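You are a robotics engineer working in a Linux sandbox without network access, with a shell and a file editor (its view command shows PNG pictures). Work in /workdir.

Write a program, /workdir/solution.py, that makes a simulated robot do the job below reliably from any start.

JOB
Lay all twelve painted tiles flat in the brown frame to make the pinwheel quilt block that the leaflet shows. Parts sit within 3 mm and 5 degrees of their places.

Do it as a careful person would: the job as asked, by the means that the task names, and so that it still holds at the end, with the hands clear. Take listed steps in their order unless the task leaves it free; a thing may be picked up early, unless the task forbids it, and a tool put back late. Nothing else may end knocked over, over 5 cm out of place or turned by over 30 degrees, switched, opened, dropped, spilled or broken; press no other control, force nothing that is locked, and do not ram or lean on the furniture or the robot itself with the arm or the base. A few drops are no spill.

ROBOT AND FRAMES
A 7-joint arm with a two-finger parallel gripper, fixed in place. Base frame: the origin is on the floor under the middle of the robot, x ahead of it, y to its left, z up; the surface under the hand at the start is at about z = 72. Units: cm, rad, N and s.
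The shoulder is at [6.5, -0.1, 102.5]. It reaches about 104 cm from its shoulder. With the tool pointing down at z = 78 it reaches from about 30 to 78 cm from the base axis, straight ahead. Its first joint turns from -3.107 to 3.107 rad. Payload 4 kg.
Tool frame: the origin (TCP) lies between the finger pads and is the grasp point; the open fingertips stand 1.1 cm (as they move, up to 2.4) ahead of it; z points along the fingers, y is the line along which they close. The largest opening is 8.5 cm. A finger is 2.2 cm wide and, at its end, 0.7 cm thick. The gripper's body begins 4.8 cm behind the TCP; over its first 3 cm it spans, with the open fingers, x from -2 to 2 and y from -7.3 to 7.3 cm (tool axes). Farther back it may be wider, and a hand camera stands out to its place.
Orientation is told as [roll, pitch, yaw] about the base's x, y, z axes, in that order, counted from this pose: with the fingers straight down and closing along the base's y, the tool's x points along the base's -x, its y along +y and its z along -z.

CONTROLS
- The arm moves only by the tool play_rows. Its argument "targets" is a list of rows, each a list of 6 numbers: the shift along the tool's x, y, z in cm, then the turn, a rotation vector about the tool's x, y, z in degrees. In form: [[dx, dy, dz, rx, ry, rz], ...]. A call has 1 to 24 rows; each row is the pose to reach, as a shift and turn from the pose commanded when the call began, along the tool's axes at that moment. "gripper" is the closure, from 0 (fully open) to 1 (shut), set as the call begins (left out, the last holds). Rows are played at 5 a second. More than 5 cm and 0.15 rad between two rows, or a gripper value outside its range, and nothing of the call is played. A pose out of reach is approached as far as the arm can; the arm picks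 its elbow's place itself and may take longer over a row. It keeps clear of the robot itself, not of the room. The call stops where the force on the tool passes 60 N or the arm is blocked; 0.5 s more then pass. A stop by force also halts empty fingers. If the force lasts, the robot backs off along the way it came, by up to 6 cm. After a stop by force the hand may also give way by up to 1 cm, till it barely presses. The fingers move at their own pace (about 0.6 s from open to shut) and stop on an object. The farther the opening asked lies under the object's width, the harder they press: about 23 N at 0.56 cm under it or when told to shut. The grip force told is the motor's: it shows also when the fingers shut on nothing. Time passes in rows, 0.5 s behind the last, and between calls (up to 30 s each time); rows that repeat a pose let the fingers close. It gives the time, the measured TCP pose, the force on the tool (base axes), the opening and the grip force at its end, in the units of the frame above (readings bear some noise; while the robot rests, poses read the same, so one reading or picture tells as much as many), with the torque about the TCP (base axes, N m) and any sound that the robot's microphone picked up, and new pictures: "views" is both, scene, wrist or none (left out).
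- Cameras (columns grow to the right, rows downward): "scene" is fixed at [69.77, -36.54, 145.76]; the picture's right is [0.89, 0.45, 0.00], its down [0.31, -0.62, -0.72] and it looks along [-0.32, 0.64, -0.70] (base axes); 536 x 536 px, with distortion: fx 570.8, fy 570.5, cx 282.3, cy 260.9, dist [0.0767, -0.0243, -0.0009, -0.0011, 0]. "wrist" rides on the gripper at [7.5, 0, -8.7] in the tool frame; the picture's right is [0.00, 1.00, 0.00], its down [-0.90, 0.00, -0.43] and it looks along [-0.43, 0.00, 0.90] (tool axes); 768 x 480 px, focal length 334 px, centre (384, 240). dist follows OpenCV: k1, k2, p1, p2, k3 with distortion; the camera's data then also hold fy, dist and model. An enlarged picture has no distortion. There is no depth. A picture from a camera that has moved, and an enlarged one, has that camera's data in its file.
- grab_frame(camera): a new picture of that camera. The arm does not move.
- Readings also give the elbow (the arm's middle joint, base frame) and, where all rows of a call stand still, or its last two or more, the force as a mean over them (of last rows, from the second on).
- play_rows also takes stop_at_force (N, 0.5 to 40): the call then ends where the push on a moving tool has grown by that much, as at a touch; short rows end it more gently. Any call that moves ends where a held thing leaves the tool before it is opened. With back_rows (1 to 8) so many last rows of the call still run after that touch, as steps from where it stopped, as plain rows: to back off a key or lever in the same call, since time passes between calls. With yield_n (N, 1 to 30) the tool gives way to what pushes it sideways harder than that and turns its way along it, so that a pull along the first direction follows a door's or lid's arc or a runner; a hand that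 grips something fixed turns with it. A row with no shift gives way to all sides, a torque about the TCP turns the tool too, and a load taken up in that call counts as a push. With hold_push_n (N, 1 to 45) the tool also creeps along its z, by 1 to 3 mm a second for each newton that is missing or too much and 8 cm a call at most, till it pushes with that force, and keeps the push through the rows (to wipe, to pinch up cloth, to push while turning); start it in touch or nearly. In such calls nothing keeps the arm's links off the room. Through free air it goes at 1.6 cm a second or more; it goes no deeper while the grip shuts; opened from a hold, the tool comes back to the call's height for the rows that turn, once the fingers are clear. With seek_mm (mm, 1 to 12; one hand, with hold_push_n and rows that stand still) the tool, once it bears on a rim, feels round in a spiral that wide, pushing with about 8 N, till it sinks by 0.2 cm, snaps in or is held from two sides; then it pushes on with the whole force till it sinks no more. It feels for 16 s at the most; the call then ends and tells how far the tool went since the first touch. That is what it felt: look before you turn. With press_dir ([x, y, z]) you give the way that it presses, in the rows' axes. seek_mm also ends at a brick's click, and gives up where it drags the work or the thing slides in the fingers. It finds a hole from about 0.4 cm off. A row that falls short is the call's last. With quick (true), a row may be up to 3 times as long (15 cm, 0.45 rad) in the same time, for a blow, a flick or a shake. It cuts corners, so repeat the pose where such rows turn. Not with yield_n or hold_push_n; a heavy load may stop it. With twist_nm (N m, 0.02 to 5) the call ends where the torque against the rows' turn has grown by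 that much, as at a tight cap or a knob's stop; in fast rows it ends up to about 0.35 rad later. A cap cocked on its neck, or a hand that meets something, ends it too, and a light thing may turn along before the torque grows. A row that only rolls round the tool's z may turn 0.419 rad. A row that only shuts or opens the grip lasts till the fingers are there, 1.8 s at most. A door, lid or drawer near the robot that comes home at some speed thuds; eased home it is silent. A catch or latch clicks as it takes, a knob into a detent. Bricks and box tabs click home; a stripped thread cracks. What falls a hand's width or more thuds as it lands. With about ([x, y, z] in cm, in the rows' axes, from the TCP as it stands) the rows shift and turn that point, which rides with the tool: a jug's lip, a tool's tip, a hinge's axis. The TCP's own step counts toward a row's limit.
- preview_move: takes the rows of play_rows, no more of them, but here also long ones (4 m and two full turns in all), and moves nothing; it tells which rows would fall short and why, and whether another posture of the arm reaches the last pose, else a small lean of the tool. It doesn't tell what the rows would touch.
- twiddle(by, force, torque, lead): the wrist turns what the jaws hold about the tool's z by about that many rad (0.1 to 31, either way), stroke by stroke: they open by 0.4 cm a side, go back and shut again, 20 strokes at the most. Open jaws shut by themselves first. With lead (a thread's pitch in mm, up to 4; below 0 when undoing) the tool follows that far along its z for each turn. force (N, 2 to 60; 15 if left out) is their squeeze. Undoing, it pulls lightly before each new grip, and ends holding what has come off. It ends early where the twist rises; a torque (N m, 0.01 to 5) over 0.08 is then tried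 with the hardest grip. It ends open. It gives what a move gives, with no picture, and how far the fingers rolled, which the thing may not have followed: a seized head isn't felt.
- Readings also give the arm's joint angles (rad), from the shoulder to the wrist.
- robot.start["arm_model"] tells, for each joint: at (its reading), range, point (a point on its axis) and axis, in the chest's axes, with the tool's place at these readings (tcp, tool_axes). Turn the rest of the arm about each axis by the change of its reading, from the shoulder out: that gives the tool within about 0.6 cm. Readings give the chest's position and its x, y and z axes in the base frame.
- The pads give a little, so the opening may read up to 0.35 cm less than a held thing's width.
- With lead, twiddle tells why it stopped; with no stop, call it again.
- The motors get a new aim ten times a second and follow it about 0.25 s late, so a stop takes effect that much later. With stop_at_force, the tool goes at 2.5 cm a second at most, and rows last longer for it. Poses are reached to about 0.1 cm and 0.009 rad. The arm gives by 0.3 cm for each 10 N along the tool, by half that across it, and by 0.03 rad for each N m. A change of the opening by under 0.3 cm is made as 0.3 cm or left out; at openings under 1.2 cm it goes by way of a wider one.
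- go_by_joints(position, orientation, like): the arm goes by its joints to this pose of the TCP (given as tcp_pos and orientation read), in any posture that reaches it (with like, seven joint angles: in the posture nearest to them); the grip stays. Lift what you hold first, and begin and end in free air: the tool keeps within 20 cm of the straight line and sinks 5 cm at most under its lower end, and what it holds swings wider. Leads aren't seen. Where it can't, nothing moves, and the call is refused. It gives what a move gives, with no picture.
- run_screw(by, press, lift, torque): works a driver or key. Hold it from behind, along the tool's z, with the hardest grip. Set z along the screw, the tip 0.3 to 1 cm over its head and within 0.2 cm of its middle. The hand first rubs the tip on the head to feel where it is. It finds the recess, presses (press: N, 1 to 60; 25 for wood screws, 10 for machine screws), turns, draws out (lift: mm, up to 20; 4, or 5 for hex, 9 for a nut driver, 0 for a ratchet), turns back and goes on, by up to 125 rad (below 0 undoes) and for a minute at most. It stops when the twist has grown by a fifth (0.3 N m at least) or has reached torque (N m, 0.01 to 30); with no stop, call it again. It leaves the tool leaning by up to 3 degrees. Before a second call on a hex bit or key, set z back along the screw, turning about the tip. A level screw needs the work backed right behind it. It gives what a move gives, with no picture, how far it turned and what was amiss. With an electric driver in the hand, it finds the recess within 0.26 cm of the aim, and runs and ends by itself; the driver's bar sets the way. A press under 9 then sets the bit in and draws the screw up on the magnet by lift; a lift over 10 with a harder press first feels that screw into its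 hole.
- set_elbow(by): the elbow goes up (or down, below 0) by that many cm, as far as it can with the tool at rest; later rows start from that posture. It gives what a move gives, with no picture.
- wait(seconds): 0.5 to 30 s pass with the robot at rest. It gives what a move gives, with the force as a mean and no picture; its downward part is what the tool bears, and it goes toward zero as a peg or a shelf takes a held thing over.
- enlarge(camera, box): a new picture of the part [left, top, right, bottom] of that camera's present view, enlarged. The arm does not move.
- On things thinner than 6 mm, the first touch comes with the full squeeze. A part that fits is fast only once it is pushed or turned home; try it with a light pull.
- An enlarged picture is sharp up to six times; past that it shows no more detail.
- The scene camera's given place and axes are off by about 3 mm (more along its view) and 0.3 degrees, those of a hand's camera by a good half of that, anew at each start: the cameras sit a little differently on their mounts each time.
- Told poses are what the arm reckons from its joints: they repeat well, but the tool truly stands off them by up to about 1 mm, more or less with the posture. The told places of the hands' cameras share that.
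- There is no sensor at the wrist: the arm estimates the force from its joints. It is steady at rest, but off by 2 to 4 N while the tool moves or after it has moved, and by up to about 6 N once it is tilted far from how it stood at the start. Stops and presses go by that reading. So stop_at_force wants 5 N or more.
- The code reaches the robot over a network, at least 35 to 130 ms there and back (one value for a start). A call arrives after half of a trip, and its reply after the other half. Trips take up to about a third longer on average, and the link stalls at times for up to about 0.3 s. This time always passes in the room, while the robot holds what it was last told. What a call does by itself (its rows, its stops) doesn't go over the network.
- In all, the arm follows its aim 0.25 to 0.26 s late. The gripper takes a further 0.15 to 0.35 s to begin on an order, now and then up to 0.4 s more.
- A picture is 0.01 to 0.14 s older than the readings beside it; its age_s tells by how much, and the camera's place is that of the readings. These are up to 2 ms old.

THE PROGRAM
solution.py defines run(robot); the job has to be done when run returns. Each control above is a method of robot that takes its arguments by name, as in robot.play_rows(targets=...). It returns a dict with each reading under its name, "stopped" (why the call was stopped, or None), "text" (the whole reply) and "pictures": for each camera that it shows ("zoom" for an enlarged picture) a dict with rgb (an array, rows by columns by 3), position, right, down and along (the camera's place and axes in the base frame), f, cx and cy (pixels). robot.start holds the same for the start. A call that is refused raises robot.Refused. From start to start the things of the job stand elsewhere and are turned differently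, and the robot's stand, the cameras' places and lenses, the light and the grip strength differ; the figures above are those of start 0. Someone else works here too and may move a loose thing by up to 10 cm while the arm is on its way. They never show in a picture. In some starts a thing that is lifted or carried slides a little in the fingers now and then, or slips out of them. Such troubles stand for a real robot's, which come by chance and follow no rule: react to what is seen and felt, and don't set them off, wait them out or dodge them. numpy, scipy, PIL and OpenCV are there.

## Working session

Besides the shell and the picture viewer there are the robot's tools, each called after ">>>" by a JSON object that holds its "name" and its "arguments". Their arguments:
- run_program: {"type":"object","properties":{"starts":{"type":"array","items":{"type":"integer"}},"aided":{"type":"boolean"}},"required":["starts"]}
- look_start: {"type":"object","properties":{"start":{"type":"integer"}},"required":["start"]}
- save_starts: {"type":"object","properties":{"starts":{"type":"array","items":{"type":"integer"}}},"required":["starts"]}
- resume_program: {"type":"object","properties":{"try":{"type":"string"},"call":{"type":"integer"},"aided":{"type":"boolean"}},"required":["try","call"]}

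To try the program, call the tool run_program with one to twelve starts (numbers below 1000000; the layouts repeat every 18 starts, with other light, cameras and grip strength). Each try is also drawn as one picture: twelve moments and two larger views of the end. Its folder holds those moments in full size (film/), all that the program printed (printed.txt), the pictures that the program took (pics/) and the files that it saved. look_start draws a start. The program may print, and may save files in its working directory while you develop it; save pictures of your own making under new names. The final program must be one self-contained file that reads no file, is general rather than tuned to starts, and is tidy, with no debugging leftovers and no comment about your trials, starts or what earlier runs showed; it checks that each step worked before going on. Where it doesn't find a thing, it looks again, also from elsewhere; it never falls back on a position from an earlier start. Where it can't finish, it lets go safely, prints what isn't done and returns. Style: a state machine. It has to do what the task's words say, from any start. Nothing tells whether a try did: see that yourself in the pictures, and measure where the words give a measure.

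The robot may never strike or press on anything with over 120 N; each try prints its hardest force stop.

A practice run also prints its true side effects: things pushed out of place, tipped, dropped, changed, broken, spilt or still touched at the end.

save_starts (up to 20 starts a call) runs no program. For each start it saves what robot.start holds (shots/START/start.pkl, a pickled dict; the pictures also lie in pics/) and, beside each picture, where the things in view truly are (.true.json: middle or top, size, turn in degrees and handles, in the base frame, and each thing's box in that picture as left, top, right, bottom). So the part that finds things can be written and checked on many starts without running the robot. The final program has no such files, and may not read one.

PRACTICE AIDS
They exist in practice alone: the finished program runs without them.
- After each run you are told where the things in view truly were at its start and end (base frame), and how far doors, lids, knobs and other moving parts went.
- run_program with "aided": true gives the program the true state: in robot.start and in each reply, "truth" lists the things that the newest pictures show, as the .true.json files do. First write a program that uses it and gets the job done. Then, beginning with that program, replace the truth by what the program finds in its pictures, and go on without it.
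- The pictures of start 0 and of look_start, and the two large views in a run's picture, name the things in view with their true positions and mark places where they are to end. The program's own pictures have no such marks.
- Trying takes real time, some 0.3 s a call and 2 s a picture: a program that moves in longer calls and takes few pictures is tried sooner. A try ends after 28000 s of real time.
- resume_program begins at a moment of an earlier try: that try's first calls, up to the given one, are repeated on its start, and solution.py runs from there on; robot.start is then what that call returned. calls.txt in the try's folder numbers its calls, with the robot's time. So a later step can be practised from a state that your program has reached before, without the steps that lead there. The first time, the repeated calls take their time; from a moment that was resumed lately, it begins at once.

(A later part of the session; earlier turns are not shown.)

```bash
cd /workdir && cat src/b_vision.py
```

```text
# ---------------------------------------------------------------- seeing

USUAL_GREY = np.log([96.0, 103.0, 109.0])


def colour_share(colour, shades):
    """How surely log colours, taken relative to the board's grey, are of the named paint."""
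    light = shades[..., 1]
    red, blue = shades[..., 0] - light, shades[..., 2] - light
    warmth = red - blue / 2
    if colour == "blue":
        return ramp(blue - red, 0.25, 0.45) * ramp(light, -1.6, -1.3)
    if colour == "red":
        return ramp(red + blue, 0.3, 0.5)
    if colour == "yellow":
        return ramp(-blue - 1.5 * red, 0.15, 0.35) * ramp(light, -0.5, -0.2)
    if colour == "cream":
        return ramp(warmth, 0.29, 0.22) * ramp(warmth, 0.02, 0.07) * ramp(light, 0.2, 0.45)
    if colour == "brown":
        return ramp(warmth, 0.12, 0.24) * ramp(light, 0.4, 0.22) * ramp(red + blue, 0.5, 0.3)
    if colour == "paper":
        return ramp(warmth, 0.26, 0.17) * ramp(warmth, 0.07, 0.13) * ramp(light, 0.0, 0.2)
    if colour == "wood":
        return ramp(warmth, 0.15, 0.25) * ramp(light, 0.1, 0.3)
    return ramp(np.hypot(red, blue), 0.15, 0.08) * ramp(light, -0.9, -0.6) * ramp(light, 0.55, 0.4)


def sample(image, uv, outside=0):
    flat = np.asarray(uv, np.float32).reshape(-1, uv.shape[-2], 2)
    values = cv2.remap(image, flat, None, cv2.INTER_LINEAR, borderValue=outside)
    return values.reshape(uv.shape[:-1] + image.shape[2:])


class View:
    """A picture with its camera. mount is the true camera's pose in the told camera's axes."""

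    def __init__(self, picture, grey=USUAL_GREY, mount=Pose()):
        rgb = np.ascontiguousarray(picture["rgb"])
        self.f = float(picture["f"])
        self.centre = np.array([picture["cx"], picture["cy"]]) - 0.5
        if picture.get("dist") is not None:
            ideal = np.array([[self.f, 0, self.centre[0]], [0, self.f, self.centre[1]], [0, 0, 1]])
            real = ideal.copy()
            real[1, 1] = picture.get("fy", self.f)
            rgb = cv2.undistort(rgb, real, np.asarray(picture["dist"], float), None, ideal)
        axes = np.column_stack([picture["right"], picture["down"], picture["along"]])
        self.told = Pose(picture["position"], Rotation.from_matrix(axes).as_matrix())
        self.camera = self.told @ mount
        self.smooth = cv2.GaussianBlur(rgb.astype(np.float32), (0, 0), 0.7) + 4
        self.grey = grey
        self.clear = np.zeros(rgb.shape[:2], np.float32)
        self.clear[2:-2, 2:-2] = 1

    def project(self, points):
        local = self.camera.inverse()(points)
        return self.centre + self.f * local[..., :2] / np.maximum(local[..., 2:], 0.5)

    def blank_hand(self, tool, opening):
        for block in hand_blocks(opening):
            hull = cv2.convexHull(np.round(self.project(tool(block))).astype(np.int32))
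            cv2.fillConvexPoly(self.clear, hull, 0)

    def shades(self, uv):
        """Log colours relative to the grey at these pixels, and whether the pixels are in plain sight."""
        return np.log(np.maximum(sample(self.smooth, uv), 4)) - self.grey, sample(self.clear, uv) > 0.99

    def paint(self, colour, points):
        """The colour's share at each of the points, and which of them are in plain sight."""
        shades, seen = self.shades(self.project(points))
        return colour_share(colour, shades) * seen, seen

    def learn_grey(self, points):
        """Take the board's grey from these points, most of which lie on it."""
        shades, seen = self.shades(self.project(points))
        red, blue = shades[:, 0] - shades[:, 1], shades[:, 2] - shades[:, 1]
        greyish = seen & (np.abs(red) < 0.16) & (np.abs(blue) < 0.16) & (np.abs(shades[:, 1]) < 0.7)
        greyish &= red - blue < 0.17
        if greyish.sum() >= 40:
            self.grey = self.grey + np.median(shades[greyish], axis=0)


class Plan:
    """A view redrawn as seen from straight above, over a level rectangle around a pose."""

    def __init__(self, view, pose, half_length, half_width, cell):
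        xs, ys = np.arange(-half_length, half_length, cell), np.arange(-half_width, half_width, cell)
        self.pose, self.cell = pose, cell
        self.points = pose(np.stack([*np.meshgrid(xs, ys), np.zeros((len(ys), len(xs)))], -1))
        self.shades, self.seen = view.shades(view.project(self.points))

    def share(self, colour):
        return (colour_share(colour, self.shades) * self.seen).astype(np.float32)

    def stencil(self, points, radius):
        """The convex hull of points, given as offsets in base axes, drawn around a kernel's middle."""
        kernel = np.zeros((2 * radius + 1,) * 2, np.uint8)
        cells = (np.asarray(points) @ self.pose.R)[:, :2] / self.cell + radius
        cv2.fillConvexPoly(kernel, cv2.convexHull(np.round(cells * 16).astype(np.int32)), 1, shift=4)
        return kernel.astype(np.float32)


def mean_under(kernel, share, seen, least_seen):
    """The mean share under a kernel at every place; it fades where too little is in sight."""
    total = cv2.filter2D(share, -1, kernel, borderType=cv2.BORDER_CONSTANT)
    area = cv2.filter2D(seen, -1, kernel, borderType=cv2.BORDER_CONSTANT)
    return total / np.maximum(area, least_seen * kernel.sum())


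def spot_frame(view, rim_z):
    """The best match for a brown square with no grey inside and grey around: (score, pose)."""
    plan = Plan(view, Pose((30, 0, rim_z)), 62, 90, 0.4)
    seen = plan.seen.astype(np.float32)
    brown, grey = plan.share("brown"), plan.share("grey")
    filling = np.max([plan.share(colour) for colour in ("wood", *OUTLINES)], axis=0)
    best = (0.0, None)
    for yaw in np.radians(np.arange(0, 90, 3)):
        hole, rim, gap, surround = [
            plan.stencil(spun(yaw)(np.c_[rectangle(side, side), np.zeros(4)]), 46)
            for side in (FRAME_INNER - 0.3, FRAME_OUTER - 0.4, FRAME_OUTER + 1, FRAME_OUTER + 5)]
        score = (mean_under(rim - hole, brown, seen, 0.8) * mean_under(hole, filling, seen, 0.8)
                 * np.minimum(mean_under(surround - gap, grey, seen, 0.7), 0.7) / 0.7)
        at = np.unravel_index(score.argmax(), score.shape)
        if score[at] > best[0]:
            best = (float(score[at]), Pose.level(plan.points[at], yaw))
    return best


def spot_leaflet(views, frame_pose):
    """The leaflet behind the frame that best has paper inside its lower rim and none outside."""
    def lower_rim(inset):
        sides = grid(np.array([-1, 1]) * (LEAFLET_WIDTH / 2 - inset), np.arange(1, 14.0), [0])
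        return np.vstack([grid(np.arange(-20, 20.1, 1.5), [inset], [0]), sides]) - [0, LEAFLET_HEIGHT / 2, 0]

    def contrast(leaflets):
        rims = np.array([leaflet.pose(np.vstack([lower_rim(0.5), lower_rim(-0.7)])) for leaflet in leaflets])
        total = 0
        for view in views:
            (inside, outside), seen = (np.split(values, 2, axis=1) for values in view.paint("paper", rims))
            total = total + ((inside - outside) * seen[0] * seen[1]).sum(1)
        return total

    best = np.array([0.0, 17.0, 0.0])
    for stride, counts in ((np.array([1.0, 0.7, 0.035]), (12, 7, 6)), (np.array([0.3, 0.2, 0.01]), (4, 4, 4))):
        places = best + grid(*(range(-count, count + 1) for count in counts)) * stride
        leaflets = [leaflet_on(frame_pose @ Pose.level((x, y, -FRAME_HEIGHT - BOARD_THICK), yaw))
                    for x, y, yaw in places]
        scores = contrast(leaflets)
        best = places[scores.argmax()]
    return float(scores.max()), leaflets[scores.argmax()]


def spot_tiles(view, plan, colour, known=()):
    """Tiles of a colour, taken as lying flat, that match the plan: a list of (score, tile)."""
    share = plan.share(colour)
    for tile in known:
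        patch = share > 0
        share[patch] *= ~tile.hides(view.camera.p, plan.points[patch], 0.15)
    solid = cv2.morphologyEx((share > 0.5).astype(np.uint8), cv2.MORPH_OPEN, np.ones((3, 3), np.uint8))
    outline = np.c_[OUTLINES[colour], np.zeros(len(OUTLINES[colour]))]
    radius, rim = int(10 / plan.cell) if colour == "blue" else int(7.5 / plan.cell), round(0.7 / plan.cell)
    found = []
    for left, top, width, height, area in cv2.connectedComponentsWithStats(solid)[2][1:]:
        if not 5 < area * plan.cell ** 2 < 260:
            continue
        window = np.s_[max(top - 3 * rim, 0):top + height + 3 * rim, max(left - 3 * rim, 0):left + width + 3 * rim]
        part, seen, points = share[window].copy(), plan.seen[window].astype(np.float32), plan.points[window]
        ray = plan.points[top + height // 2, left + width // 2] - view.camera.p
        foot = ray * THICK / (ray[2] - THICK)
        stencils = []
        for yaw in np.radians(np.arange(0, 180, 3) if colour == "blue" else np.arange(0, 360, 6)):
            face = spun(yaw)(outline)
            body = plan.stencil(np.vstack([face, face + foot]), radius)
            around = cv2.dilate(body, np.ones((2 * rim + 1,) * 2, np.uint8)) - body
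            face = plan.stencil(face, radius)
            stencils.append((yaw, face if colour == "cream" else body, around))
        while part.sum() * plan.cell ** 2 > 5:
            scores = np.array([mean_under(body, part, seen, 0.75) - mean_under(around, part, seen, 0.5)
                               for _, body, around in stencils])
            index, *at = np.unravel_index(scores.argmax(), scores.shape)
            if scores.max() < 0.5:
                break
            tile = Tile(colour, Pose.level(points[tuple(at)], stencils[index][0]))
            found.append((float(scores.max()), tile))
            part *= ~tile.hides(view.camera.p, points.reshape(-1, 3), 0.3).reshape(part.shape)
    return found


def edge_samples(view, body, others, spacing):
    """Points on the body's visible edges, with the edges' directions and which are top edges."""
    points, directions, on_top, wall_widths = [], [], [], []
    eye = body.pose.inverse()(view.camera.p)
    for a, b, wall in body.rims():
        length = norm(b - a)
        count = max(3, int(length / spacing))
        along = np.r_[b - a, 0] / length
        top = np.r_[a, 0] + np.linspace(0.35, length - 0.35, count)[:, None] * along
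        facing = (eye[:2] - a) @ [along[1], -along[0]] > 0
        for drop in (0.0, wall) if facing else (0.0,):
            points.append(top - UP * drop)
            directions.append(np.tile(along, (count, 1)))
            on_top.append(np.full(count, drop == 0))
            wall_widths.append(np.full(count, wall * facing))
    points, directions = body.pose(np.vstack(points)), np.vstack(directions) @ body.pose.R.T
    on_top, wall_widths = np.concatenate(on_top), np.concatenate(wall_widths)
    keep = np.ones(len(points), bool)
    for other in others:
        if other is not body and norm(other.pose.p - body.pose.p) < 24:
            for part in other.parts():
                raised = part.pose.p[2] > points[:, 2] + 0.3
                keep &= ~part.hides(view.camera.p, points + UP * 0.2 * ~raised[:, None], 0.12)
    return points[keep], directions[keep], on_top[keep], wall_widths[keep]


def measure_edges(view, body, others, reach):
    """Find the body's edges in the view within about reach of where they should be.

    Returns the edge points, for each the vector whose product with a shift of the point is its
    shift across the edge, the shift that the picture asks for, and a weight from 0 to 1.
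    """
    scale = view.f / max(norm(body.pose.p - view.camera.p), 5.0)
    points, directions, on_top, walls = edge_samples(view, body, others, max(0.45, 7 / scale))
    if not len(points):
        return points, points, np.zeros(0), np.zeros(0)
    uv = view.project(points)
    tangent = view.project(points + directions * 0.01) - uv
    tangent /= np.linalg.norm(tangent, axis=1)[:, None] + 1e-12
    normal = np.c_[-tangent[:, 1], tangent[:, 0]]
    wall_px = np.abs(((view.project(points - body.pose.R[:, 2] * walls[:, None]) - uv) * normal).sum(1))
    spread = max(reach * scale, 1.2)
    offsets = np.arange(-np.ceil(2 * spread + 4), np.ceil(2 * spread + 4) + 0.1, 0.5)
    grid = (uv[:, None, None] + offsets[None, :, None, None] * normal[:, None, None]
            + np.arange(-3, 4, 1.5)[None, None, :, None] * tangent[:, None, None])
    grid = grid.reshape(len(uv), -1, 2)
    seen = (sample(view.clear, grid) > 0.99).reshape(len(uv), len(offsets), -1).all(2)
    profile = np.maximum(sample(view.smooth, grid), 4).reshape(len(uv), len(offsets), -1, 3).mean(2)
    shades = np.log(profile) - view.grey
    paint = colour_share(body.colour, shades)

    def shifted(values, steps):
        return values[:, np.clip(np.arange(len(offsets)) + steps, 0, len(offsets) - 1)]

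    slope = np.linalg.norm(shifted(profile, 1) - shifted(profile, -1), axis=2)
    contrast = np.linalg.norm(shifted(shades, 3) - shifted(shades, -3), axis=2)
    peak = (slope >= shifted(slope, 1)) & (slope > shifted(slope, -1)) & shifted(seen, 3) & shifted(seen, -4)
    inside, outside = shifted(paint, -4), shifted(paint, 4)
    inner_end = shifted(shades, -8) + shifted(shades, -6) - 2 * shifted(shades, -4)
    plain = np.exp(-(np.linalg.norm(inner_end, axis=2) / 0.45) ** 2)
    strength = contrast ** 2 / (contrast ** 2 + 0.1 ** 2)
    both_painted = (on_top & (wall_px > 3))[:, None] & (body.colour in ("blue", "red", "yellow"))
    suits = np.where(both_painted, 0.3 + 0.7 * outside, 1 - 0.5 * outside) * (0.25 + 0.75 * inside)
    if body.colour == "cream":
        suits = np.where(on_top[:, None], suits, 0.7)
    score = peak * strength * suits * np.where(on_top[:, None], 0.3 + 0.7 * plain, 1.0)
    score *= np.exp(-0.5 * (offsets / spread) ** 2)
    rows, best = np.arange(len(uv)), np.clip(score.argmax(1), 1, len(offsets) - 2)
    before, at, after = (slope[rows, best + k] for k in (-1, 0, 1))
    fine = np.clip(0.5 * (before - after) / np.minimum(before - 2 * at + after, -1e-6), -0.5, 0.5)
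    miss = offsets[best] + 0.5 * fine
    weight = np.minimum(score[rows, best] * 2, 1.0)
    usable = seen[:, len(offsets) // 2 - 4] & seen[:, len(offsets) // 2 + 3] & (on_top | (wall_px > 3))
    local = view.camera.inverse()(points)
    across = np.c_[normal, -(normal * local[:, :2]).sum(1) / local[:, 2]] @ view.camera.R.T
    across *= (view.f / local[:, 2] / scale)[:, None]
    return points[usable], across[usable], miss[usable] / scale, weight[usable]


def solve_step(jacobian, miss, weight, reach, prior_offset, prior_spread):
    """One robust least-squares step, held to a prior that lies prior_offset away."""
    noise, stiffness = max(reach / 2, 0.03), 1 / np.asarray(prior_spread) ** 2
    step = np.zeros(jacobian.shape[1])
    for width in (2.0, 1.0, 0.7):
        rest = (miss - jacobian @ step) / (noise * width)
        rows = jacobian.T * (weight / (1 + rest ** 2) / (2 * noise) ** 2)
        step = np.linalg.solve(rows @ jacobian + np.diag(stiffness), rows @ miss + stiffness * prior_offset)
    return step


def fit(bodies, views, others, spread, reaches):
    """Move the bodies as one until their edges match the views.

    spread tells how far they may shift along, and turn about, the first body's axes.
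    Returns the share of their visible edges that match, and the number of points that do.
    """
    lead, first = bodies[0], bodies[0].pose
    axes = np.kron(np.eye(2), first.R)
    for reach in reaches:
        found = [measure_edges(view, body, others, reach) for view in views for body in bodies]
        points, across, miss, weight = map(np.concatenate, zip(*found))
        if len(points) < 6:
            return 0.0, 0
        jacobian = np.c_[across, np.cross(points - lead.pose.p, across)] @ axes
        step = solve_step(jacobian, miss, weight, reach, lead.pose.step_to(first) @ axes, spread)
        change = Pose(lead.pose.p).moved(*(axes @ step).reshape(2, 3)) @ Pose(-lead.pose.p)
        for body in bodies:
            body.pose = change @ body.pose
    matching = (weight > 0.3) & (np.abs(miss - jacobian @ step) < max(reach, 0.06))
    return float(matching.mean()), int(matching.sum())


def fit_from(tile, starts, views, others, spread, good=0.9):
    """Fit a tile from one starting pose after another, until it matches well. Returns the best share."""
    best = (-1.0, tile.pose)
    for start in starts:
        tile.pose = start
        share, count = fit([tile], views, others, spread, (0.45, 0.3, 0.2, 0.12, 0.08, 0.05))
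        share *= min(count / 10, 1.0)
        if share > best[0] + 0.03:
            best = (share, tile.pose)
        if share >= good:
            break
    tile.pose = best[1]
    return best[0]


def fit_loose(tile, views, others):
    """Fit a tile that may lie at a slant."""
    slants = [(0, 0), (0.22, 0), (-0.22, 0), (0, 0.2), (0, -0.2)]
    starts = [tile.pose] + [tile.pose.flat_at(tile.pose.p[2]) @ Pose(R=turn((*slant, 0))) for slant in slants]
    return fit_from(tile, starts, views, others, [1, 1, 0.6, 0.2, 0.2, 0.3])


def calibrate(frame, views):
    """Fit the hand camera's mount and the frame's place together. Returns (mount, matching share).

    Each view may be off a little by itself too, as the arm's joints are.
    """
    count, first = len(views), frame.pose
    spread = [0.3] * 3 + [0.006] * 3 + [3, 3, 0.01, 0.001, 0.001, 0.3] + ([0.03] * 3 + [0.0005] * 3) * count
    values = np.zeros(len(spread))
    for reach in (0.4, 0.3, 0.2, 0.1, 0.06, 0.05, 0.05):
        jacobians, misses, weights = [], [], []
        for index, view in enumerate(views):
            points, across, miss, weight = measure_edges(view, frame, [], reach)
            by_camera = -np.c_[across @ view.told.R, np.cross(points - view.camera.p, across) @ view.told.R]
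            by_frame = np.c_[across, np.cross(points - frame.pose.p, across)]
            jacobians.append(np.c_[by_camera, by_frame, np.kron(np.eye(count)[index], by_camera)])
            misses.append(miss)
            weights.append(weight)
        miss, weight = np.concatenate(misses), np.concatenate(weights)
        values += solve_step(np.vstack(jacobians), miss, weight, reach, -values, spread)
        frame.pose = first.moved(values[6:9], values[9:12])
        for view, own in zip(views, values[12:].reshape(count, 6) + values[:6]):
            view.camera = view.told @ Pose(own[:3], turn(own[3:]))
    return Pose(values[:3], turn(values[3:6])), float(((weight > 0.3) & (np.abs(miss) < 0.1)).mean())
```

```bash
cd /workdir && cat src/c_arm.py src/d_table.py
```

```text
# ---------------------------------------------------------------- the arm

WIDE_OPEN = 8.5
WRIST_REACH = (25.6, 72.4)
SWING_LIMIT = 2.65
TOUCH_FORCE = 6


class Stopped(Exception):
    """A move through free air did not arrive."""


class Arm:
    """The arm and its gripper. Rows count from the commanded pose, which aim keeps track of."""

    def __init__(self, robot):
        self.robot = robot
        model = robot.start["arm_model"]
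        joints = np.array(model["point"])
        self.shoulder = np.r_[joints[0, :2], joints[1, 2]] + robot.start["chest position"]
        self.wrist = -UP * norm(joints[5] - model["tcp"])
        self.read(robot.start)
        self.aim = self.pose

    def read(self, reply):
        axes = Rotation.from_euler("xyz", reply["orientation"]).as_matrix() @ turn(UP * np.pi) @ DOWN
        self.pose = Pose(reply["tcp_pos"], axes)
        self.opening, self.squeeze = reply["gripper_width"], reply["finger_force"]

    def azimuth(self, point):
        return float(np.arctan2(point[1] - self.shoulder[1], point[0] - self.shoulder[0]))

    def swing(self, tool):
        """The last joint's angle, about: zero with the camera on the side away from the robot."""
        return wrap(facing_of(tool) - self.azimuth(tool.p))

    def strain(self, tool):
        """Zero for an easy pose, one at the limit of the arm's reach or of its last joint."""
        reach = norm(tool(self.wrist) - self.shoulder)
        return max(0.0, 1 - (reach - WRIST_REACH[0]) / 3, 1 - (WRIST_REACH[1] - reach) / 3,
                   1 - (SWING_LIMIT - abs(self.swing(tool))) / 0.6)

    def way(self, start, goal, stride):
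        """Poses along the straight line, turning the way that keeps the last joint in its range."""
        spin = self.swing(goal) - self.swing(start) + wrap(self.azimuth(goal.p) - self.azimuth(start.p))
        leans = [turn_vector(end.R @ hand_down(end.p, facing_of(end)).R.T) for end in (start, goal)]
        count = int(max(norm(goal.p - start.p) / stride, (abs(spin) + norm(leans[1] - leans[0])) / 0.14)) + 1
        return [hand_down(start.p, facing_of(start) + spin * share).moved(
            (goal.p - start.p) * share, leans[0] + (leans[1] - leans[0]) * share)
            for share in np.arange(1, count + 1) / count]

    def play(self, poses, **options):
        """Go through the poses. Returns whether the last one was reached."""
        for first in range(0, len(poses), 24):
            batch = poses[first:first + 24]
            steps = [self.aim.inverse() @ pose for pose in batch]
            rows = [[*step.p.tolist(), *np.degrees(turn_vector(step.R)).tolist()] for step in steps]
            reply = self.robot.play_rows(targets=rows, **options)
            self.read(reply)
            error = batch[-1].step_to(self.pose)
            if reply["stopped"] or norm(error[:3]) > 1.0 or norm(error[3:]) > 0.06:
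                self.aim = self.pose
                return False
            self.aim = batch[-1].moved(error[:3] / 4, error[3:] / 4)
        return True

    def move(self, *goals, stride=4.0, opening=None):
        """Go through free air by way of the goals, and come to rest."""
        poses = [self.aim]
        for goal in goals:
            poses += self.way(poses[-1], goal, stride)
        options = {} if opening is None else {"gripper": self.closure(opening)}
        if not self.play(poses[1:] + poses[-1:], **options):
            raise Stopped

    def creep(self, *goals, stride=0.2, force=TOUCH_FORCE):
        """Go slowly by way of the goals. Returns False if a touch ended the move."""
        poses = [self.aim]
        for goal in goals:
            poses += self.way(poses[-1], goal, stride)
        return self.play(poses[1:], stop_at_force=force)

    def unfold(self, goal):
        """Go to a pose high over the table, in the posture with the elbow up."""
        angles = Rotation.from_matrix(goal.R @ DOWN @ turn(UP * np.pi)).as_euler("xyz")
        posture = [self.azimuth(goal.p), 0.35, 0.0, 1.55, 0.0, 1.25, self.swing(goal)]
        self.read(self.robot.go_by_joints(position=goal.p.tolist(), orientation=angles.tolist(), like=posture))
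        self.aim = self.pose

    @staticmethod
    def closure(opening):
        return float(np.clip(1 - opening / WIDE_OPEN, 0, 1))

    def grip(self, opening):
        self.play([self.aim], gripper=self.closure(opening))

    def holds(self, width):
        return abs(self.opening - width) < 0.4 and self.squeeze > 5

    def picture(self, camera="wrist"):
        return self.robot.grab_frame(camera=camera)["pictures"][camera]

# ---------------------------------------------------------------- the table as last seen

class Table:
    """The frame, the board, the leaflet, the loose tiles, and the tiles laid, by their slot's number."""

    def __init__(self, frame_pose):
        self.frame, self.rim_z = Frame(frame_pose), frame_pose.p[2]
        outline = rectangle(BOARD_LENGTH, BOARD_WIDTH)
        self.board = Prism("grey", outline, BOARD_THICK, frame_pose.moved(-UP * FRAME_HEIGHT))
        self.leaflet = None
        self.loose, self.laid = [], {}

    def block(self):
        return [self.frame, *self.laid.values()]

    def things(self):
        return self.block() + self.loose

    def solids(self, near, but=None):
        """The convex parts that fingers or a tile could meet around a point."""
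        top = Prism("wood", rectangle(400, 400), 5.0, self.board.pose.moved(-UP * BOARD_THICK))
        close = [thing for thing in self.things() if thing is not but and thing.distance(near)[0] < 12]
        return [top, self.board] + [part for thing in close for part in thing.parts()]

    def highest(self):
        return max(self.rim_z + THICK - RIM_HEIGHT, *(thing.corners()[:, 2].max() for thing in self.things()))

    def bare_board(self):
        points = self.board.pose(grid(np.arange(-41, 42.0), np.arange(-12, 13.0), [0]))
        return points[self.frame.distance(points) > 1.5]

    def in_frame(self, tile):
        return gap_between(tile.top()[:, :2], self.frame.top()[:, :2]) < -(FRAME_OUTER - FRAME_INNER) / 2 + 0.3

    def put_frame(self, pose):
        """Give the frame a new pose; the tiles in it go along."""
        step = self.frame.pose.step_to(pose)
        change = Pose(pose.p, turn(step[3:])) @ Pose(-self.frame.pose.p)
        for body in self.block():
            body.pose = change @ body.pose

    def refit_block(self, view, held=()):
        """Fit the frame and the tiles in it as one. Returns the share of their edges that match."""
        self.put_frame(self.frame.pose.flat_at(self.rim_z))
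        return fit(self.block(), [view], self.things() + list(held), [0.3, 0.3, 0.08, 0.002, 0.002, 0.02],
                   (0.3, 0.15, 0.1, 0.06, 0.05))[0]

    def is_gone(self, view, tile, held=()):
        """Whether the tile's place is in sight and does not show its colour."""
        points = tile.face_points()
        share, seen = view.paint(tile.colour, points)
        for other in [*self.loose, *held]:
            if other is not tile:
                seen &= ~other.hides(view.camera.p, points + UP * 0.3)
        return seen.mean() > 0.4 and share[seen].mean() < 0.4

    def take_stock(self, view, centre, radius, held=()):
        """Bring the loose tiles around a point up to date with a view."""
        self.loose = [tile for tile in self.loose
                      if norm(tile.pose.p - centre) > radius or not self.is_gone(view, tile, held)]
        plan = Plan(view, Pose((*centre[:2], self.board.pose.p[2] + THICK)), radius, radius, 0.25)
        known = [self.leaflet, *self.laid.values(), *held]
        for colour in OUTLINES:
            for score, tile in spot_tiles(view, plan, colour, known):
                if score + fit_loose(tile, [view], self.block() + list(held)) < 1.3:
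                    continue
                points = tile.face_points()
                twins = [old for old in self.loose if old.colour == colour and np.median(old.distance(points)) < 0.6]
                if not twins or view.paint(colour, tile.top())[1].all():
                    self.loose = [old for old in self.loose if old not in twins] + [tile]

    def nearest(self, colour, point, within):
        tiles = [tile for tile in self.loose if tile.colour == colour and norm(tile.pose.p - point) < within]
        return min(tiles, key=lambda tile: norm(tile.pose.p - point), default=None)

    def misplacement(self, number):
        """How far a laid tile is from its place: (shift, turn, height of its highest corner)."""
        tile = self.laid[number]
        off = (self.frame.pose @ DESIGN[number].place).inverse() @ tile.pose
        line = grid([0], (-tile.width / 2, 0), [0])
        return (float(np.linalg.norm((off(line) - line)[:, :2], axis=1).max()), abs(off.yaw),
                float(off(np.c_[tile.outline, np.zeros(len(tile.outline))])[:, 2].max()))

    def roomiest(self, number, enough, rails=False):
        """The pose nearest a slot's aim that leaves enough room to the tiles around it, or the most room.

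        With rails, the room to the frame's rim counts, and the tiles may be brushed.
        """
        aim, outline = self.frame.pose @ DESIGN[number].aim, OUTLINES[DESIGN[number].colour]
        around = [(tile, 0.2 * rails) for other, tile in self.laid.items() if other != number]
        around += [(rail, 0.0) for rail in self.frame.rails() if rails]
        around = [(aim.inverse()(body.top())[:, :2], give) for body, give in around]
        around = [(other, give) for other, give in around if gap_between(outline, other) < 1.0]
        best = np.zeros(3)
        for stride in (0.1, 0.03, 0.01):
            steps = best + grid(range(-4, 5), range(-4, 5), range(-2, 3)) * [stride, stride, stride / 6]
            across = np.c_[-outline[:, 1], outline[:, 0]]
            outlines = outline + steps[:, None, :2] + steps[:, None, 2:] * across
            room = np.full(len(steps), float(enough))
            for other, give in around:
                room = np.minimum(room, gap_between(outlines, other) + give)
            best = steps[(room - 0.1 * np.linalg.norm(steps * [1, 1, 8], axis=1)).argmax()]
        return aim @ Pose.level((*best[:2], 0), best[2])
```

```bash
cd /workdir && cat src/e_job.py
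```

```text
# ---------------------------------------------------------------- the job

GRIP_DEPTH = 0.55
BACK_OFF = 4.5
HOVER_GAP = 0.25
MAX_STEPS = 900
MAX_TRIES = 12

# tool is the pose to close at, and held is the tile's pose in tool axes once it is lifted.
Grasp = namedtuple("Grasp", "cost tool opening held")


def grip_on(width, flip, pitch, roll, offset, depth):
    """The tool's pose in a tile's axes, with the fingertips' middle at a depth under the top face."""
    axes = turn((roll, 0, 0)) @ turn((0, pitch, 0)) @ turn(UP * flip) @ DOWN
    return Pose((offset, 0, -depth), axes) @ Pose(-UP * fingertip_lead(width))


class Job:
    """The state machine. Each state is a method that returns the next state, or None at the end."""

    def __init__(self, robot):
        self.robot, self.arm = robot, Arm(robot)
        self.grey, self.mount = USUAL_GREY, Pose()
        self.table = None
        self.number = self.tile = self.grasp = self.held = self.spot = None
        self.tries = Counter()

    def run(self):
        state = self.find_frame
        for _ in range(MAX_STEPS):
            try:
                state = state()
            except Stopped:
                state = self.recover
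            if state is None:
                return
        self.give_up()

    def spent(self, key, limit):
        self.tries[key] += 1
        return self.tries[key] > limit

    # ------------------------------------------------------------ looking and moving

    @property
    def up(self):
        return self.table.frame.pose.yaw + np.pi / 2

    def look(self):
        view = View(self.arm.picture(), self.grey, self.mount)
        view.blank_hand(self.arm.pose, self.arm.opening)
        if self.table:
            view.learn_grey(self.table.bare_board())
        if self.held:
            self.tile.pose = self.arm.pose @ self.held
        return view

    def leaflet_room(self, tool):
        if not (self.table and self.table.leaflet):
            return np.inf
        points = [HAND_BODY, finger_points(6.0)]
        if self.held:
            points.append(Tile(self.tile.colour, self.held).corners())
        return self.table.leaflet.distance(tool(np.vstack(points))).min()

    def viewpoint(self, point, facing, height, aside=0.0):
        """A tool pose that shows a point from a height, leant about the point as far as it has to be."""
        place = Pose.level(point, facing)((0.24 * height - CAMERA[0], aside, height + CAMERA[2]))
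        across = heading(self.arm.azimuth(point) - np.pi / 2)
        options = []
        for lean, spin in product(np.arange(-0.3, 0.7, 0.05), (0, -0.4, 0.4, -0.8, 0.8)):
            tool = Pose(point, turn(across * lean) @ turn(UP * spin)) @ hand_down(place - point, facing)
            trouble = max(self.arm.strain(tool) - 0.6, 0) + max(2.0 - self.leaflet_room(tool), 0)
            options.append((10 * trouble + abs(lean) + abs(spin) / 2, tool))
        return min(options, key=lambda option: option[0])[1]

    def travel(self, goal, opening=None):
        """Go from one raised pose to another, keeping in front of the leaflet."""
        start, back = self.arm.aim, heading(self.up)
        needed = min(1.5, self.leaflet_room(start), self.leaflet_room(goal)) - 0.1
        for limit in (np.inf, 10, 6, 2, -2):
            vias = [end.moved(-back * max((end.p - self.table.board.pose.p) @ back - limit, 0)) for end in (start, goal)]
            if all(self.leaflet_room(pose) >= needed for pose in self.arm.way(*vias, 2.0)):
                break
        self.arm.move(*(vias if limit < np.inf else ()), goal, opening=opening)

    def raised(self, tool):
        """The pose, lifted until the fingers and what they hold pass over everything on the table."""
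        points = [finger_points(self.arm.opening)]
        if self.held:
            points.append(Tile(self.tile.colour, self.held).corners())
        return tool.moved(UP * max(self.table.highest() + 2.0 - tool(np.vstack(points))[:, 2].min(), 0))

    def rise(self):
        self.arm.move(self.raised(self.arm.aim), stride=1.0)

    def finger_room(self, tool, opening):
        """How far the tool can sink before its fingertips meet something."""
        points = tool(finger_points(opening))
        return min(solid.room_under(points) for solid in self.table.solids(tool.p, self.tile))

    # ------------------------------------------------------------ planning

    def tool_for(self, place, held):
        """The tool's pose that puts a held tile at a place; a strip may go either way round."""
        ways = (0, np.pi) if self.tile.colour == "blue" else (0,)
        return min((place @ spun(way) @ held.inverse() for way in ways), key=lambda tool: abs(self.arm.swing(tool)))

    def fit_to_lay(self, held):
        """Whether a tile that is held like this can go straight into its slot."""
        if self.number is None:
            return False
        depths = -held.inverse()(finger_points(self.tile.width))[:, 2]
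        tool = self.tool_for(self.table.frame.pose @ DESIGN[self.number].place, held)
        return (0.25 < depths.max() < 0.9 and Pose(R=tool.R @ DOWN).tilt < 0.2
                and self.arm.strain(tool) < 1 and self.leaflet_room(tool) > 1)

    def plan_grasp(self, tile):
        """The grasp that is most nearly square to the tile and that the arm and the fingers have room for."""
        self.tile, width = tile, tile.width
        solids = self.table.solids(tile.pose.p, tile)
        offsets = (0, -2, 2, -4, 4) if tile.colour == "blue" else (0,)
        shapes = grid(np.arange(-6, 7) * 0.08, np.arange(-4, 5) * 0.06, offsets, (1.6, 0.8))
        oddities = np.abs(shapes - [0, 0, 0, 1.6]) @ [4, 10, 0.1, 0.5]
        best = Grasp(np.inf, None, None, None)
        for oddity, (pitch, roll, offset, spare) in zip(np.sort(oddities), shapes[oddities.argsort()]):
            if oddity >= best.cost:
                break
            depth = GRIP_DEPTH + 0.3 * width * abs(roll) + 0.5 * abs(pitch)
            for flip in (0, np.pi):
                tool = tile.pose @ grip_on(width, flip, pitch, roll, offset, depth)
                strain = max(self.arm.strain(tool), self.arm.strain(tool @ Pose(-UP * BACK_OFF)))
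                cost = oddity + 0.6 * strain + 30 * max(strain - 1, 0)
                if cost >= best.cost:
                    continue
                fingers = tool(np.vstack([finger_points(width + spare), finger_points(width + 0.2)]))
                room = min(solid.distance(fingers).min() for solid in solids)
                cost += 3 * max(0.35 - room, 0) + 30 * max(-room, 0) + 3 * max(1.2 - self.leaflet_room(tool), 0)
                held = grip_on(width, flip, pitch, 0, offset, depth).inverse()
                if cost < best.cost and not self.fit_to_lay(held):
                    cost += 0.7
                if cost < best.cost:
                    best = Grasp(cost, tool, width + spare, held)
        return best

    def free_spot(self):
        """The tile's pose at a free and handy spot on the board."""
        table, outline = self.table, self.tile.outline
        others = [thing.top()[:, :2] for thing in (table.frame, *table.loose)]
        fingers = rectangle(2.6, self.tile.width + 4)
        options = []
        for x, y, yaw in product(range(-36, 37, 2), np.arange(-12, 12.1, 1.5), np.arange(8) * np.pi / 4):
            spot = table.board.pose @ Pose.level((x, y, THICK), yaw)
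            body, hand = (spot(np.c_[shape, np.zeros(len(shape))]) for shape in (outline, fingers))
            inside = -table.board.heights_over_faces(body)[:, :-2].max()
            if inside > 0.2:
                options.append((spot, body[:, :2], hand[:, :2]))
        spots, bodies, hands = zip(*options)
        room = np.min([gap_between(np.array(shapes), other) for shapes in (bodies, hands) for other in others], axis=0)
        best = (np.inf, None)
        for index in np.argsort(-room)[:600]:
            tool = spots[index] @ self.held.inverse()
            square = spots[index] @ grip_on(self.tile.width, 0, 0, 0, 0, GRIP_DEPTH)
            cost = (3 * max(1.2 - room[index], 0) + 3 * self.arm.strain(tool) + max(4 - self.leaflet_room(tool), 0)
                    + 0.5 * abs(abs(self.arm.swing(square)) - np.pi / 2) + 0.01 * norm(tool.p - self.arm.aim.p)
                    + 0.1 * max(abs(norm(square.p[:2] - self.arm.shoulder[:2]) - 48) - 14, 0))
            if cost < best[0]:
                best = (cost, spots[index])
        return best[1]

    def measure_hold(self, view):
        """Fit the frame and the held tile to one view, so that the camera's errors cancel between them."""
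        slides = [(0, 0), (0, 0.15), (0, -0.15), (0.8, 0), (-0.8, 0), (0, 0.35), (0, -0.35)]
        starts = [self.tile.pose @ Pose((shift, 0, 0), turn((0, pitch, 0))) for shift, pitch in slides]
        hold = fit_from(self.tile, starts, [view], self.table.block(), [0.5, 0.1, 0.3, 0.01, 0.15, 0.015], 0.8)
        if hold > 0.55:
            self.held = self.arm.pose.inverse() @ self.tile.pose
        return hold > 0.55, self.table.refit_block(view, [self.tile]) > 0.55

    # ------------------------------------------------------------ states: getting to know the table

    def find_frame(self):
        rim_z = TABLE_Z + BOARD_THICK + FRAME_HEIGHT
        views = [View(self.arm.picture("scene"))]
        score, guess = spot_frame(views[0], rim_z)
        points = [guess.p] if score > 0.3 else []
        points += [(*(self.arm.shoulder + 48 * heading(angle))[:2], rim_z) for angle in (0, 0.5, 1, -0.5, -1, 1.5, -1.5)]
        for point in np.array(points):
            self.arm.unfold(self.viewpoint(point, self.arm.azimuth(point) - 1.4, 40))
            self.arm.move(self.arm.aim, opening=WIDE_OPEN)
            views.append(self.look())
            score, guess = spot_frame(views[-1], rim_z)
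            frame = Frame(guess)
            if score > 0.4 and fit([frame], views[-1:], [], [1, 1, 1, 0.002, 0.002, 0.1], (0.6, 0.4, 0.2, 0.1))[0] > 0.5:
                break
        else:
            return self.give_up
        wings = grid(np.r_[-38:-18, 18:38], np.arange(-8, 9), [-FRAME_HEIGHT])
        poses = [frame.pose.flat_at(frame.pose.p[2]) @ spun(k * np.pi / 2) for k in range(4)]
        poses = [pose for pose in poses if pose.R[:, 1] @ (pose.p - self.arm.shoulder) > 0]
        self.table = Table(max(poses, key=lambda pose: sum(view.paint("grey", pose(wings))[0].sum() for view in views)))
        return self.touch_floor

    def touch_floor(self):
        """Feel the height of the frame's floor, which the camera alone cannot tell apart from its mount."""
        table, arm = self.table, self.arm
        expected = table.rim_z - RIM_HEIGHT + fingertip_lead(0)
        above = hand_down((*table.frame.pose.p[:2], expected + 3), facing_of(arm.aim))
        arm.move(above, opening=0)
        arm.move(above.moved(-UP * 2))
        touched = not arm.creep(above.moved(-UP * 4), stride=0.12)
        error = arm.pose.p[2] - expected
        arm.move(above, stride=1.0)
        if not touched or abs(error) > 0.9:
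            return self.give_up if self.spent("start", 3) else self.find_frame
        self.table = Table(table.frame.pose.moved(UP * error))
        return self.calibrate_camera

    def calibrate_camera(self):
        views, self.mount = [], Pose()
        for facing, height in ((-1.7, 24), (-0.9, 16), (0, 24), (0.9, 16), (1.7, 24)):
            self.arm.move(self.viewpoint(self.table.frame.pose.p, self.up + facing, height), opening=WIDE_OPEN)
            views.append(self.look())
        self.grey = np.mean([view.grey for view in views], axis=0)
        mount, share = calibrate(self.table.frame, views)
        if share < 0.85:
            return self.give_up if self.spent("start", 3) else self.find_frame
        self.mount = mount
        return self.survey

    def survey(self):
        """Look along the whole board; later rounds look from other places and farther out."""
        table, views, rounds = self.table, [], self.tries["survey"]
        if self.spent("survey", 8):
            return self.give_up
        places = (-42, -24, 0, 24, 42) if rounds % 2 == 0 else (-52, -33, -13, 13, 33, 52)
        centres = [table.board.pose((x, 0, THICK)) for x in places]
        for x, centre in zip(places, centres):
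            facing = self.up + (np.pi / 2 - 0.3 * (rounds // 2)) * (1 if x <= 0 else -1)
            self.travel(self.viewpoint(centre, facing, 36), opening=WIDE_OPEN)
            views.append(self.look())
        if rounds == 0:
            fit([table.board], views, [], [3, 3, 0.01, 0.001, 0.001, 0.05], (2, 1.5, 1, 0.5, 0.3, 0.2))
            table.leaflet = spot_leaflet(views, table.frame.pose)[1]
        for view, centre in zip(views, centres):
            table.take_stock(view, centre, 30)
        return self.choose

    # ------------------------------------------------------------ states: one tile

    def choose(self):
        """Clear strays out of the frame first; else fill the next slot in the leaflet's order."""
        table = self.table
        self.number = next((number for number in range(len(DESIGN)) if number not in table.laid), None)
        if self.number is None:
            return self.finish
        if self.spent(self.number, MAX_TRIES):
            return self.give_up
        colour = DESIGN[self.number].colour
        tiles = [tile for tile in table.loose if table.in_frame(tile)][:1]
        if tiles and tiles[0].colour != colour:
            self.number = None
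        tiles = tiles or [tile for tile in table.loose if tile.colour == colour]
        if not tiles:
            return self.survey
        self.grasp, self.tile = min(((self.plan_grasp(tile), tile) for tile in tiles), key=lambda pair: pair[0].cost)
        return self.inspect

    def inspect(self):
        """Measure the tile from one side and from just over the grasp, and end there."""
        table, arm, last = self.table, self.arm, self.tile
        facing = facing_of(self.grasp.tool)
        aside = -7 * np.sign(heading(facing + np.pi / 2) @ (last.pose.p - table.board.pose.p) or 1)
        self.travel(self.viewpoint(last.pose.p, facing, 19, aside), opening=WIDE_OPEN)
        views = [self.look()]
        table.take_stock(views[0], last.pose.p, 16)
        tile = table.nearest(last.colour, last.pose.p, 3.0)
        if tile is None:
            return self.choose
        self.grasp = self.plan_grasp(tile)
        for _ in range(3):
            self.travel(self.grasp.tool @ Pose(-UP * BACK_OFF), opening=tile.width + 2.4)
            views.append(self.look())
            if fit_loose(tile, views, table.things()) < 0.6 or table.is_gone(views[-1], tile):
                break
            before, self.grasp = self.grasp, self.plan_grasp(tile)
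            change = before.tool.step_to(self.grasp.tool)
            if norm(change[:3]) < 1.5 and norm(change[3:]) < 0.25:
                return self.pick
        if self.tries[self.number] % 3 == 0:
            table.loose.remove(tile)
        return self.choose

    def pick(self):
        arm, tile, grasp = self.arm, self.tile, self.grasp
        arm.move(grasp.tool @ Pose(-UP * 1.8), stride=1.5, opening=grasp.opening)
        if arm.creep(grasp.tool, stride=0.3) or norm(arm.pose.p - grasp.tool.p) < 0.25:
            arm.grip(tile.width - 0.7)
            if arm.holds(tile.width):
                self.table.loose.remove(tile)
                self.held = grasp.held
                self.rise()
                return self.carry
            arm.grip(grasp.opening)
        arm.move(grasp.tool @ Pose(-UP * BACK_OFF), stride=1.5)
        return self.choose

    def carry(self):
        if not self.arm.holds(self.tile.width):
            return self.recover
        if not self.fit_to_lay(self.held):
            return self.set_aside
        over = self.table.frame.pose @ DESIGN[self.number].place
        self.travel(self.raised(self.tool_for(over, self.held)))
        self.tries["align"] = self.tries["insert"] = 0
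        return self.align

    def align(self):
        """Bring the tile just over its gap, by what one picture shows of both."""
        table, arm = self.table, self.arm
        tile_seen, frame_seen = self.measure_hold(self.look())
        if not arm.holds(self.tile.width):
            return self.recover
        if not frame_seen:
            return self.refind_frame
        if not tile_seen or not self.fit_to_lay(self.held):
            return self.set_aside
        hover = self.tool_for(table.roomiest(self.number, 0.3).moved(UP * (THICK + HOVER_GAP)), self.held)
        error = arm.pose.step_to(hover)
        if norm(error[:3]) < 0.25 and norm(error[3:]) < 0.03:
            return self.insert
        if self.spent("align", 8):
            return self.set_aside
        arm.move(hover.moved(UP * max(-error[2] - 1, 0.3)), hover, stride=1.0)
        return self.align

    def insert(self):
        """Lower the tile past its neighbours, then past the rim, as far as the fingers can follow."""
        table, arm = self.table, self.arm
        entry, low = (self.tool_for(table.roomiest(self.number, 0.3, rails), self.held) for rails in (False, True))
        final = self.tool_for(table.roomiest(self.number, 0.04), self.held)
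        room = min(self.finger_room(tool.moved(UP * THICK), self.tile.width + 0.6) for tool in (entry, low, final))
        height = max(THICK - room + 0.12, 0.1)
        halfway = max(height, THICK - 0.4)
        hover = entry.moved(UP * (THICK + HOVER_GAP))
        arm.move(hover)
        arm.creep(entry.moved(UP * halfway), low.moved(UP * halfway), low.moved(UP * height), stride=0.15)
        held = self.held
        seen = all(self.measure_hold(self.look()))
        if not arm.holds(self.tile.width):
            return self.recover
        lowest = table.frame.pose.p[2] - RIM_HEIGHT + height
        if seen and self.tile.corners()[len(self.tile.outline):, 2].max() < lowest + 0.28:
            return self.release
        self.rise()
        return self.set_aside if self.spent("insert", 4) else self.align

    def release(self):
        table, arm = self.table, self.arm
        aim = table.roomiest(self.number, 0.04)
        error = arm.pose.step_to(self.tool_for(aim, self.held))
        arm.creep(arm.pose.moved((*error[:2], 0), UP * error[5]).moved(UP * (arm.aim.p[2] - arm.pose.p[2])), stride=0.1)
        arm.grip(self.tile.width + 0.6)
        self.tile.pose, self.held = aim, None
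        table.laid[self.number] = self.tile
        self.rise()
        return self.verify

    def set_aside(self):
        """Put the tile down on a free spot of the board, to take it again squarely."""
        table, arm, tile = self.table, self.arm, self.tile
        self.rise()
        for _ in range(3):
            spot = self.free_spot()
            tool = spot @ self.held.inverse()
            self.travel(self.raised(tool).moved(UP * 2))
            table.take_stock(self.look(), spot.p, 14, [tile])
            shape = Tile(tile.colour, spot).top()[:, :2]
            if all(gap_between(shape, other.top()[:, :2]) > 0.4 for other in table.loose):
                break
        arm.move(tool.moved(UP * 1.6), stride=2.0)
        arm.creep(tool.moved(UP * max(0.1, 1.6 + 0.15 - self.finger_room(arm.aim, tile.width))), stride=0.3)
        if not arm.holds(tile.width):
            return self.recover
        arm.grip(tile.width + 1.2)
        tile.pose, self.held = spot, None
        table.loose.append(tile)
        self.rise()
        return self.choose

    # ------------------------------------------------------------ states: checking and mending

    def overview(self, facings):
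        """Look at the frame and refit it and each tile in it. Returns False if it is not where it was."""
        table, views = self.table, []
        for facing in facings:
            self.travel(self.viewpoint(table.frame.pose.p, facing, 24), opening=WIDE_OPEN)
            views.append(self.look())
            frame = Frame(table.frame.pose)
            if fit([frame], views[-1:], table.things()[1:], [0.3, 0.3, 0.1, 0.002, 0.002, 0.02], (0.3, 0.15, 0.1, 0.06, 0.05))[0] < 0.6:
                return False
            views[-1].camera = table.frame.pose @ frame.pose.inverse() @ views[-1].camera
        top = table.frame.pose.p[2] + THICK - RIM_HEIGHT
        for number, tile in list(table.laid.items()):
            last = tile.pose
            flat = fit_from(tile, [last.flat_at(top)], views, table.things(), [0.3, 0.3, 0.01, 0.002, 0.002, 0.05])
            raised = Tile(tile.colour, last.moved(UP * 0.5))
            if flat < 0.85 and fit_loose(raised, views, [t for t in table.things() if t is not tile]) > flat + 0.1:
                tile.pose = raised.pose
            if table.is_gone(views[-1], tile):
                del table.laid[number]
        table.take_stock(views[-1], table.frame.pose.p, 15)
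        return True

    def verify(self):
        facing = self.up + np.clip(wrap(facing_of(self.arm.aim) - self.up), -1.6, 1.6)
        if not self.overview([facing]):
            return self.refind_frame
        return self.choose

    def refind_frame(self):
        table = self.table
        if self.spent("refind", 6):
            return self.give_up
        self.rise()
        self.travel(self.viewpoint(table.frame.pose.p, self.up + (-1) ** self.tries["refind"] * 1.4, 40))
        view = self.look()
        score, guess = spot_frame(view, table.rim_z)
        if score < 0.3:
            return self.refind_frame
        yaw = table.frame.pose.yaw
        table.put_frame(Pose.level(guess.p, yaw + wrap(guess.yaw - yaw, np.pi / 2)))
        fit(table.block(), [view], table.things(), [1, 1, 0.05, 0.002, 0.002, 0.1], (0.6, 0.4, 0.2, 0.1))
        return self.carry if self.held else self.verify

    def recover(self):
        """After a stopped move or a lost tile: get clear, and look where the tile has come to lie."""
        arm = self.arm
        if not self.table or self.spent("recover", 40):
            return self.give_up
        arm.play([arm.aim] * 2)
        if self.held and arm.holds(self.tile.width):
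            self.rise()
            return self.carry
        self.held = None
        point = arm.pose.flat_at(self.table.rim_z).p
        self.rise()
        self.travel(self.viewpoint(point, facing_of(arm.aim), 30), opening=WIDE_OPEN)
        self.table.take_stock(self.look(), point, 24)
        return self.verify if self.table.frame.distance(point)[0] < 14 else self.choose

    def finish(self):
        self.overview([self.up - 1.5, self.up + 1.5])
        self.travel(self.viewpoint(self.table.frame.pose.p, self.up + 1.5, 36))
        print("All twelve tiles lie in their places.")

    def give_up(self):
        print("Not done")


def run(robot):
    Job(robot).run()
```

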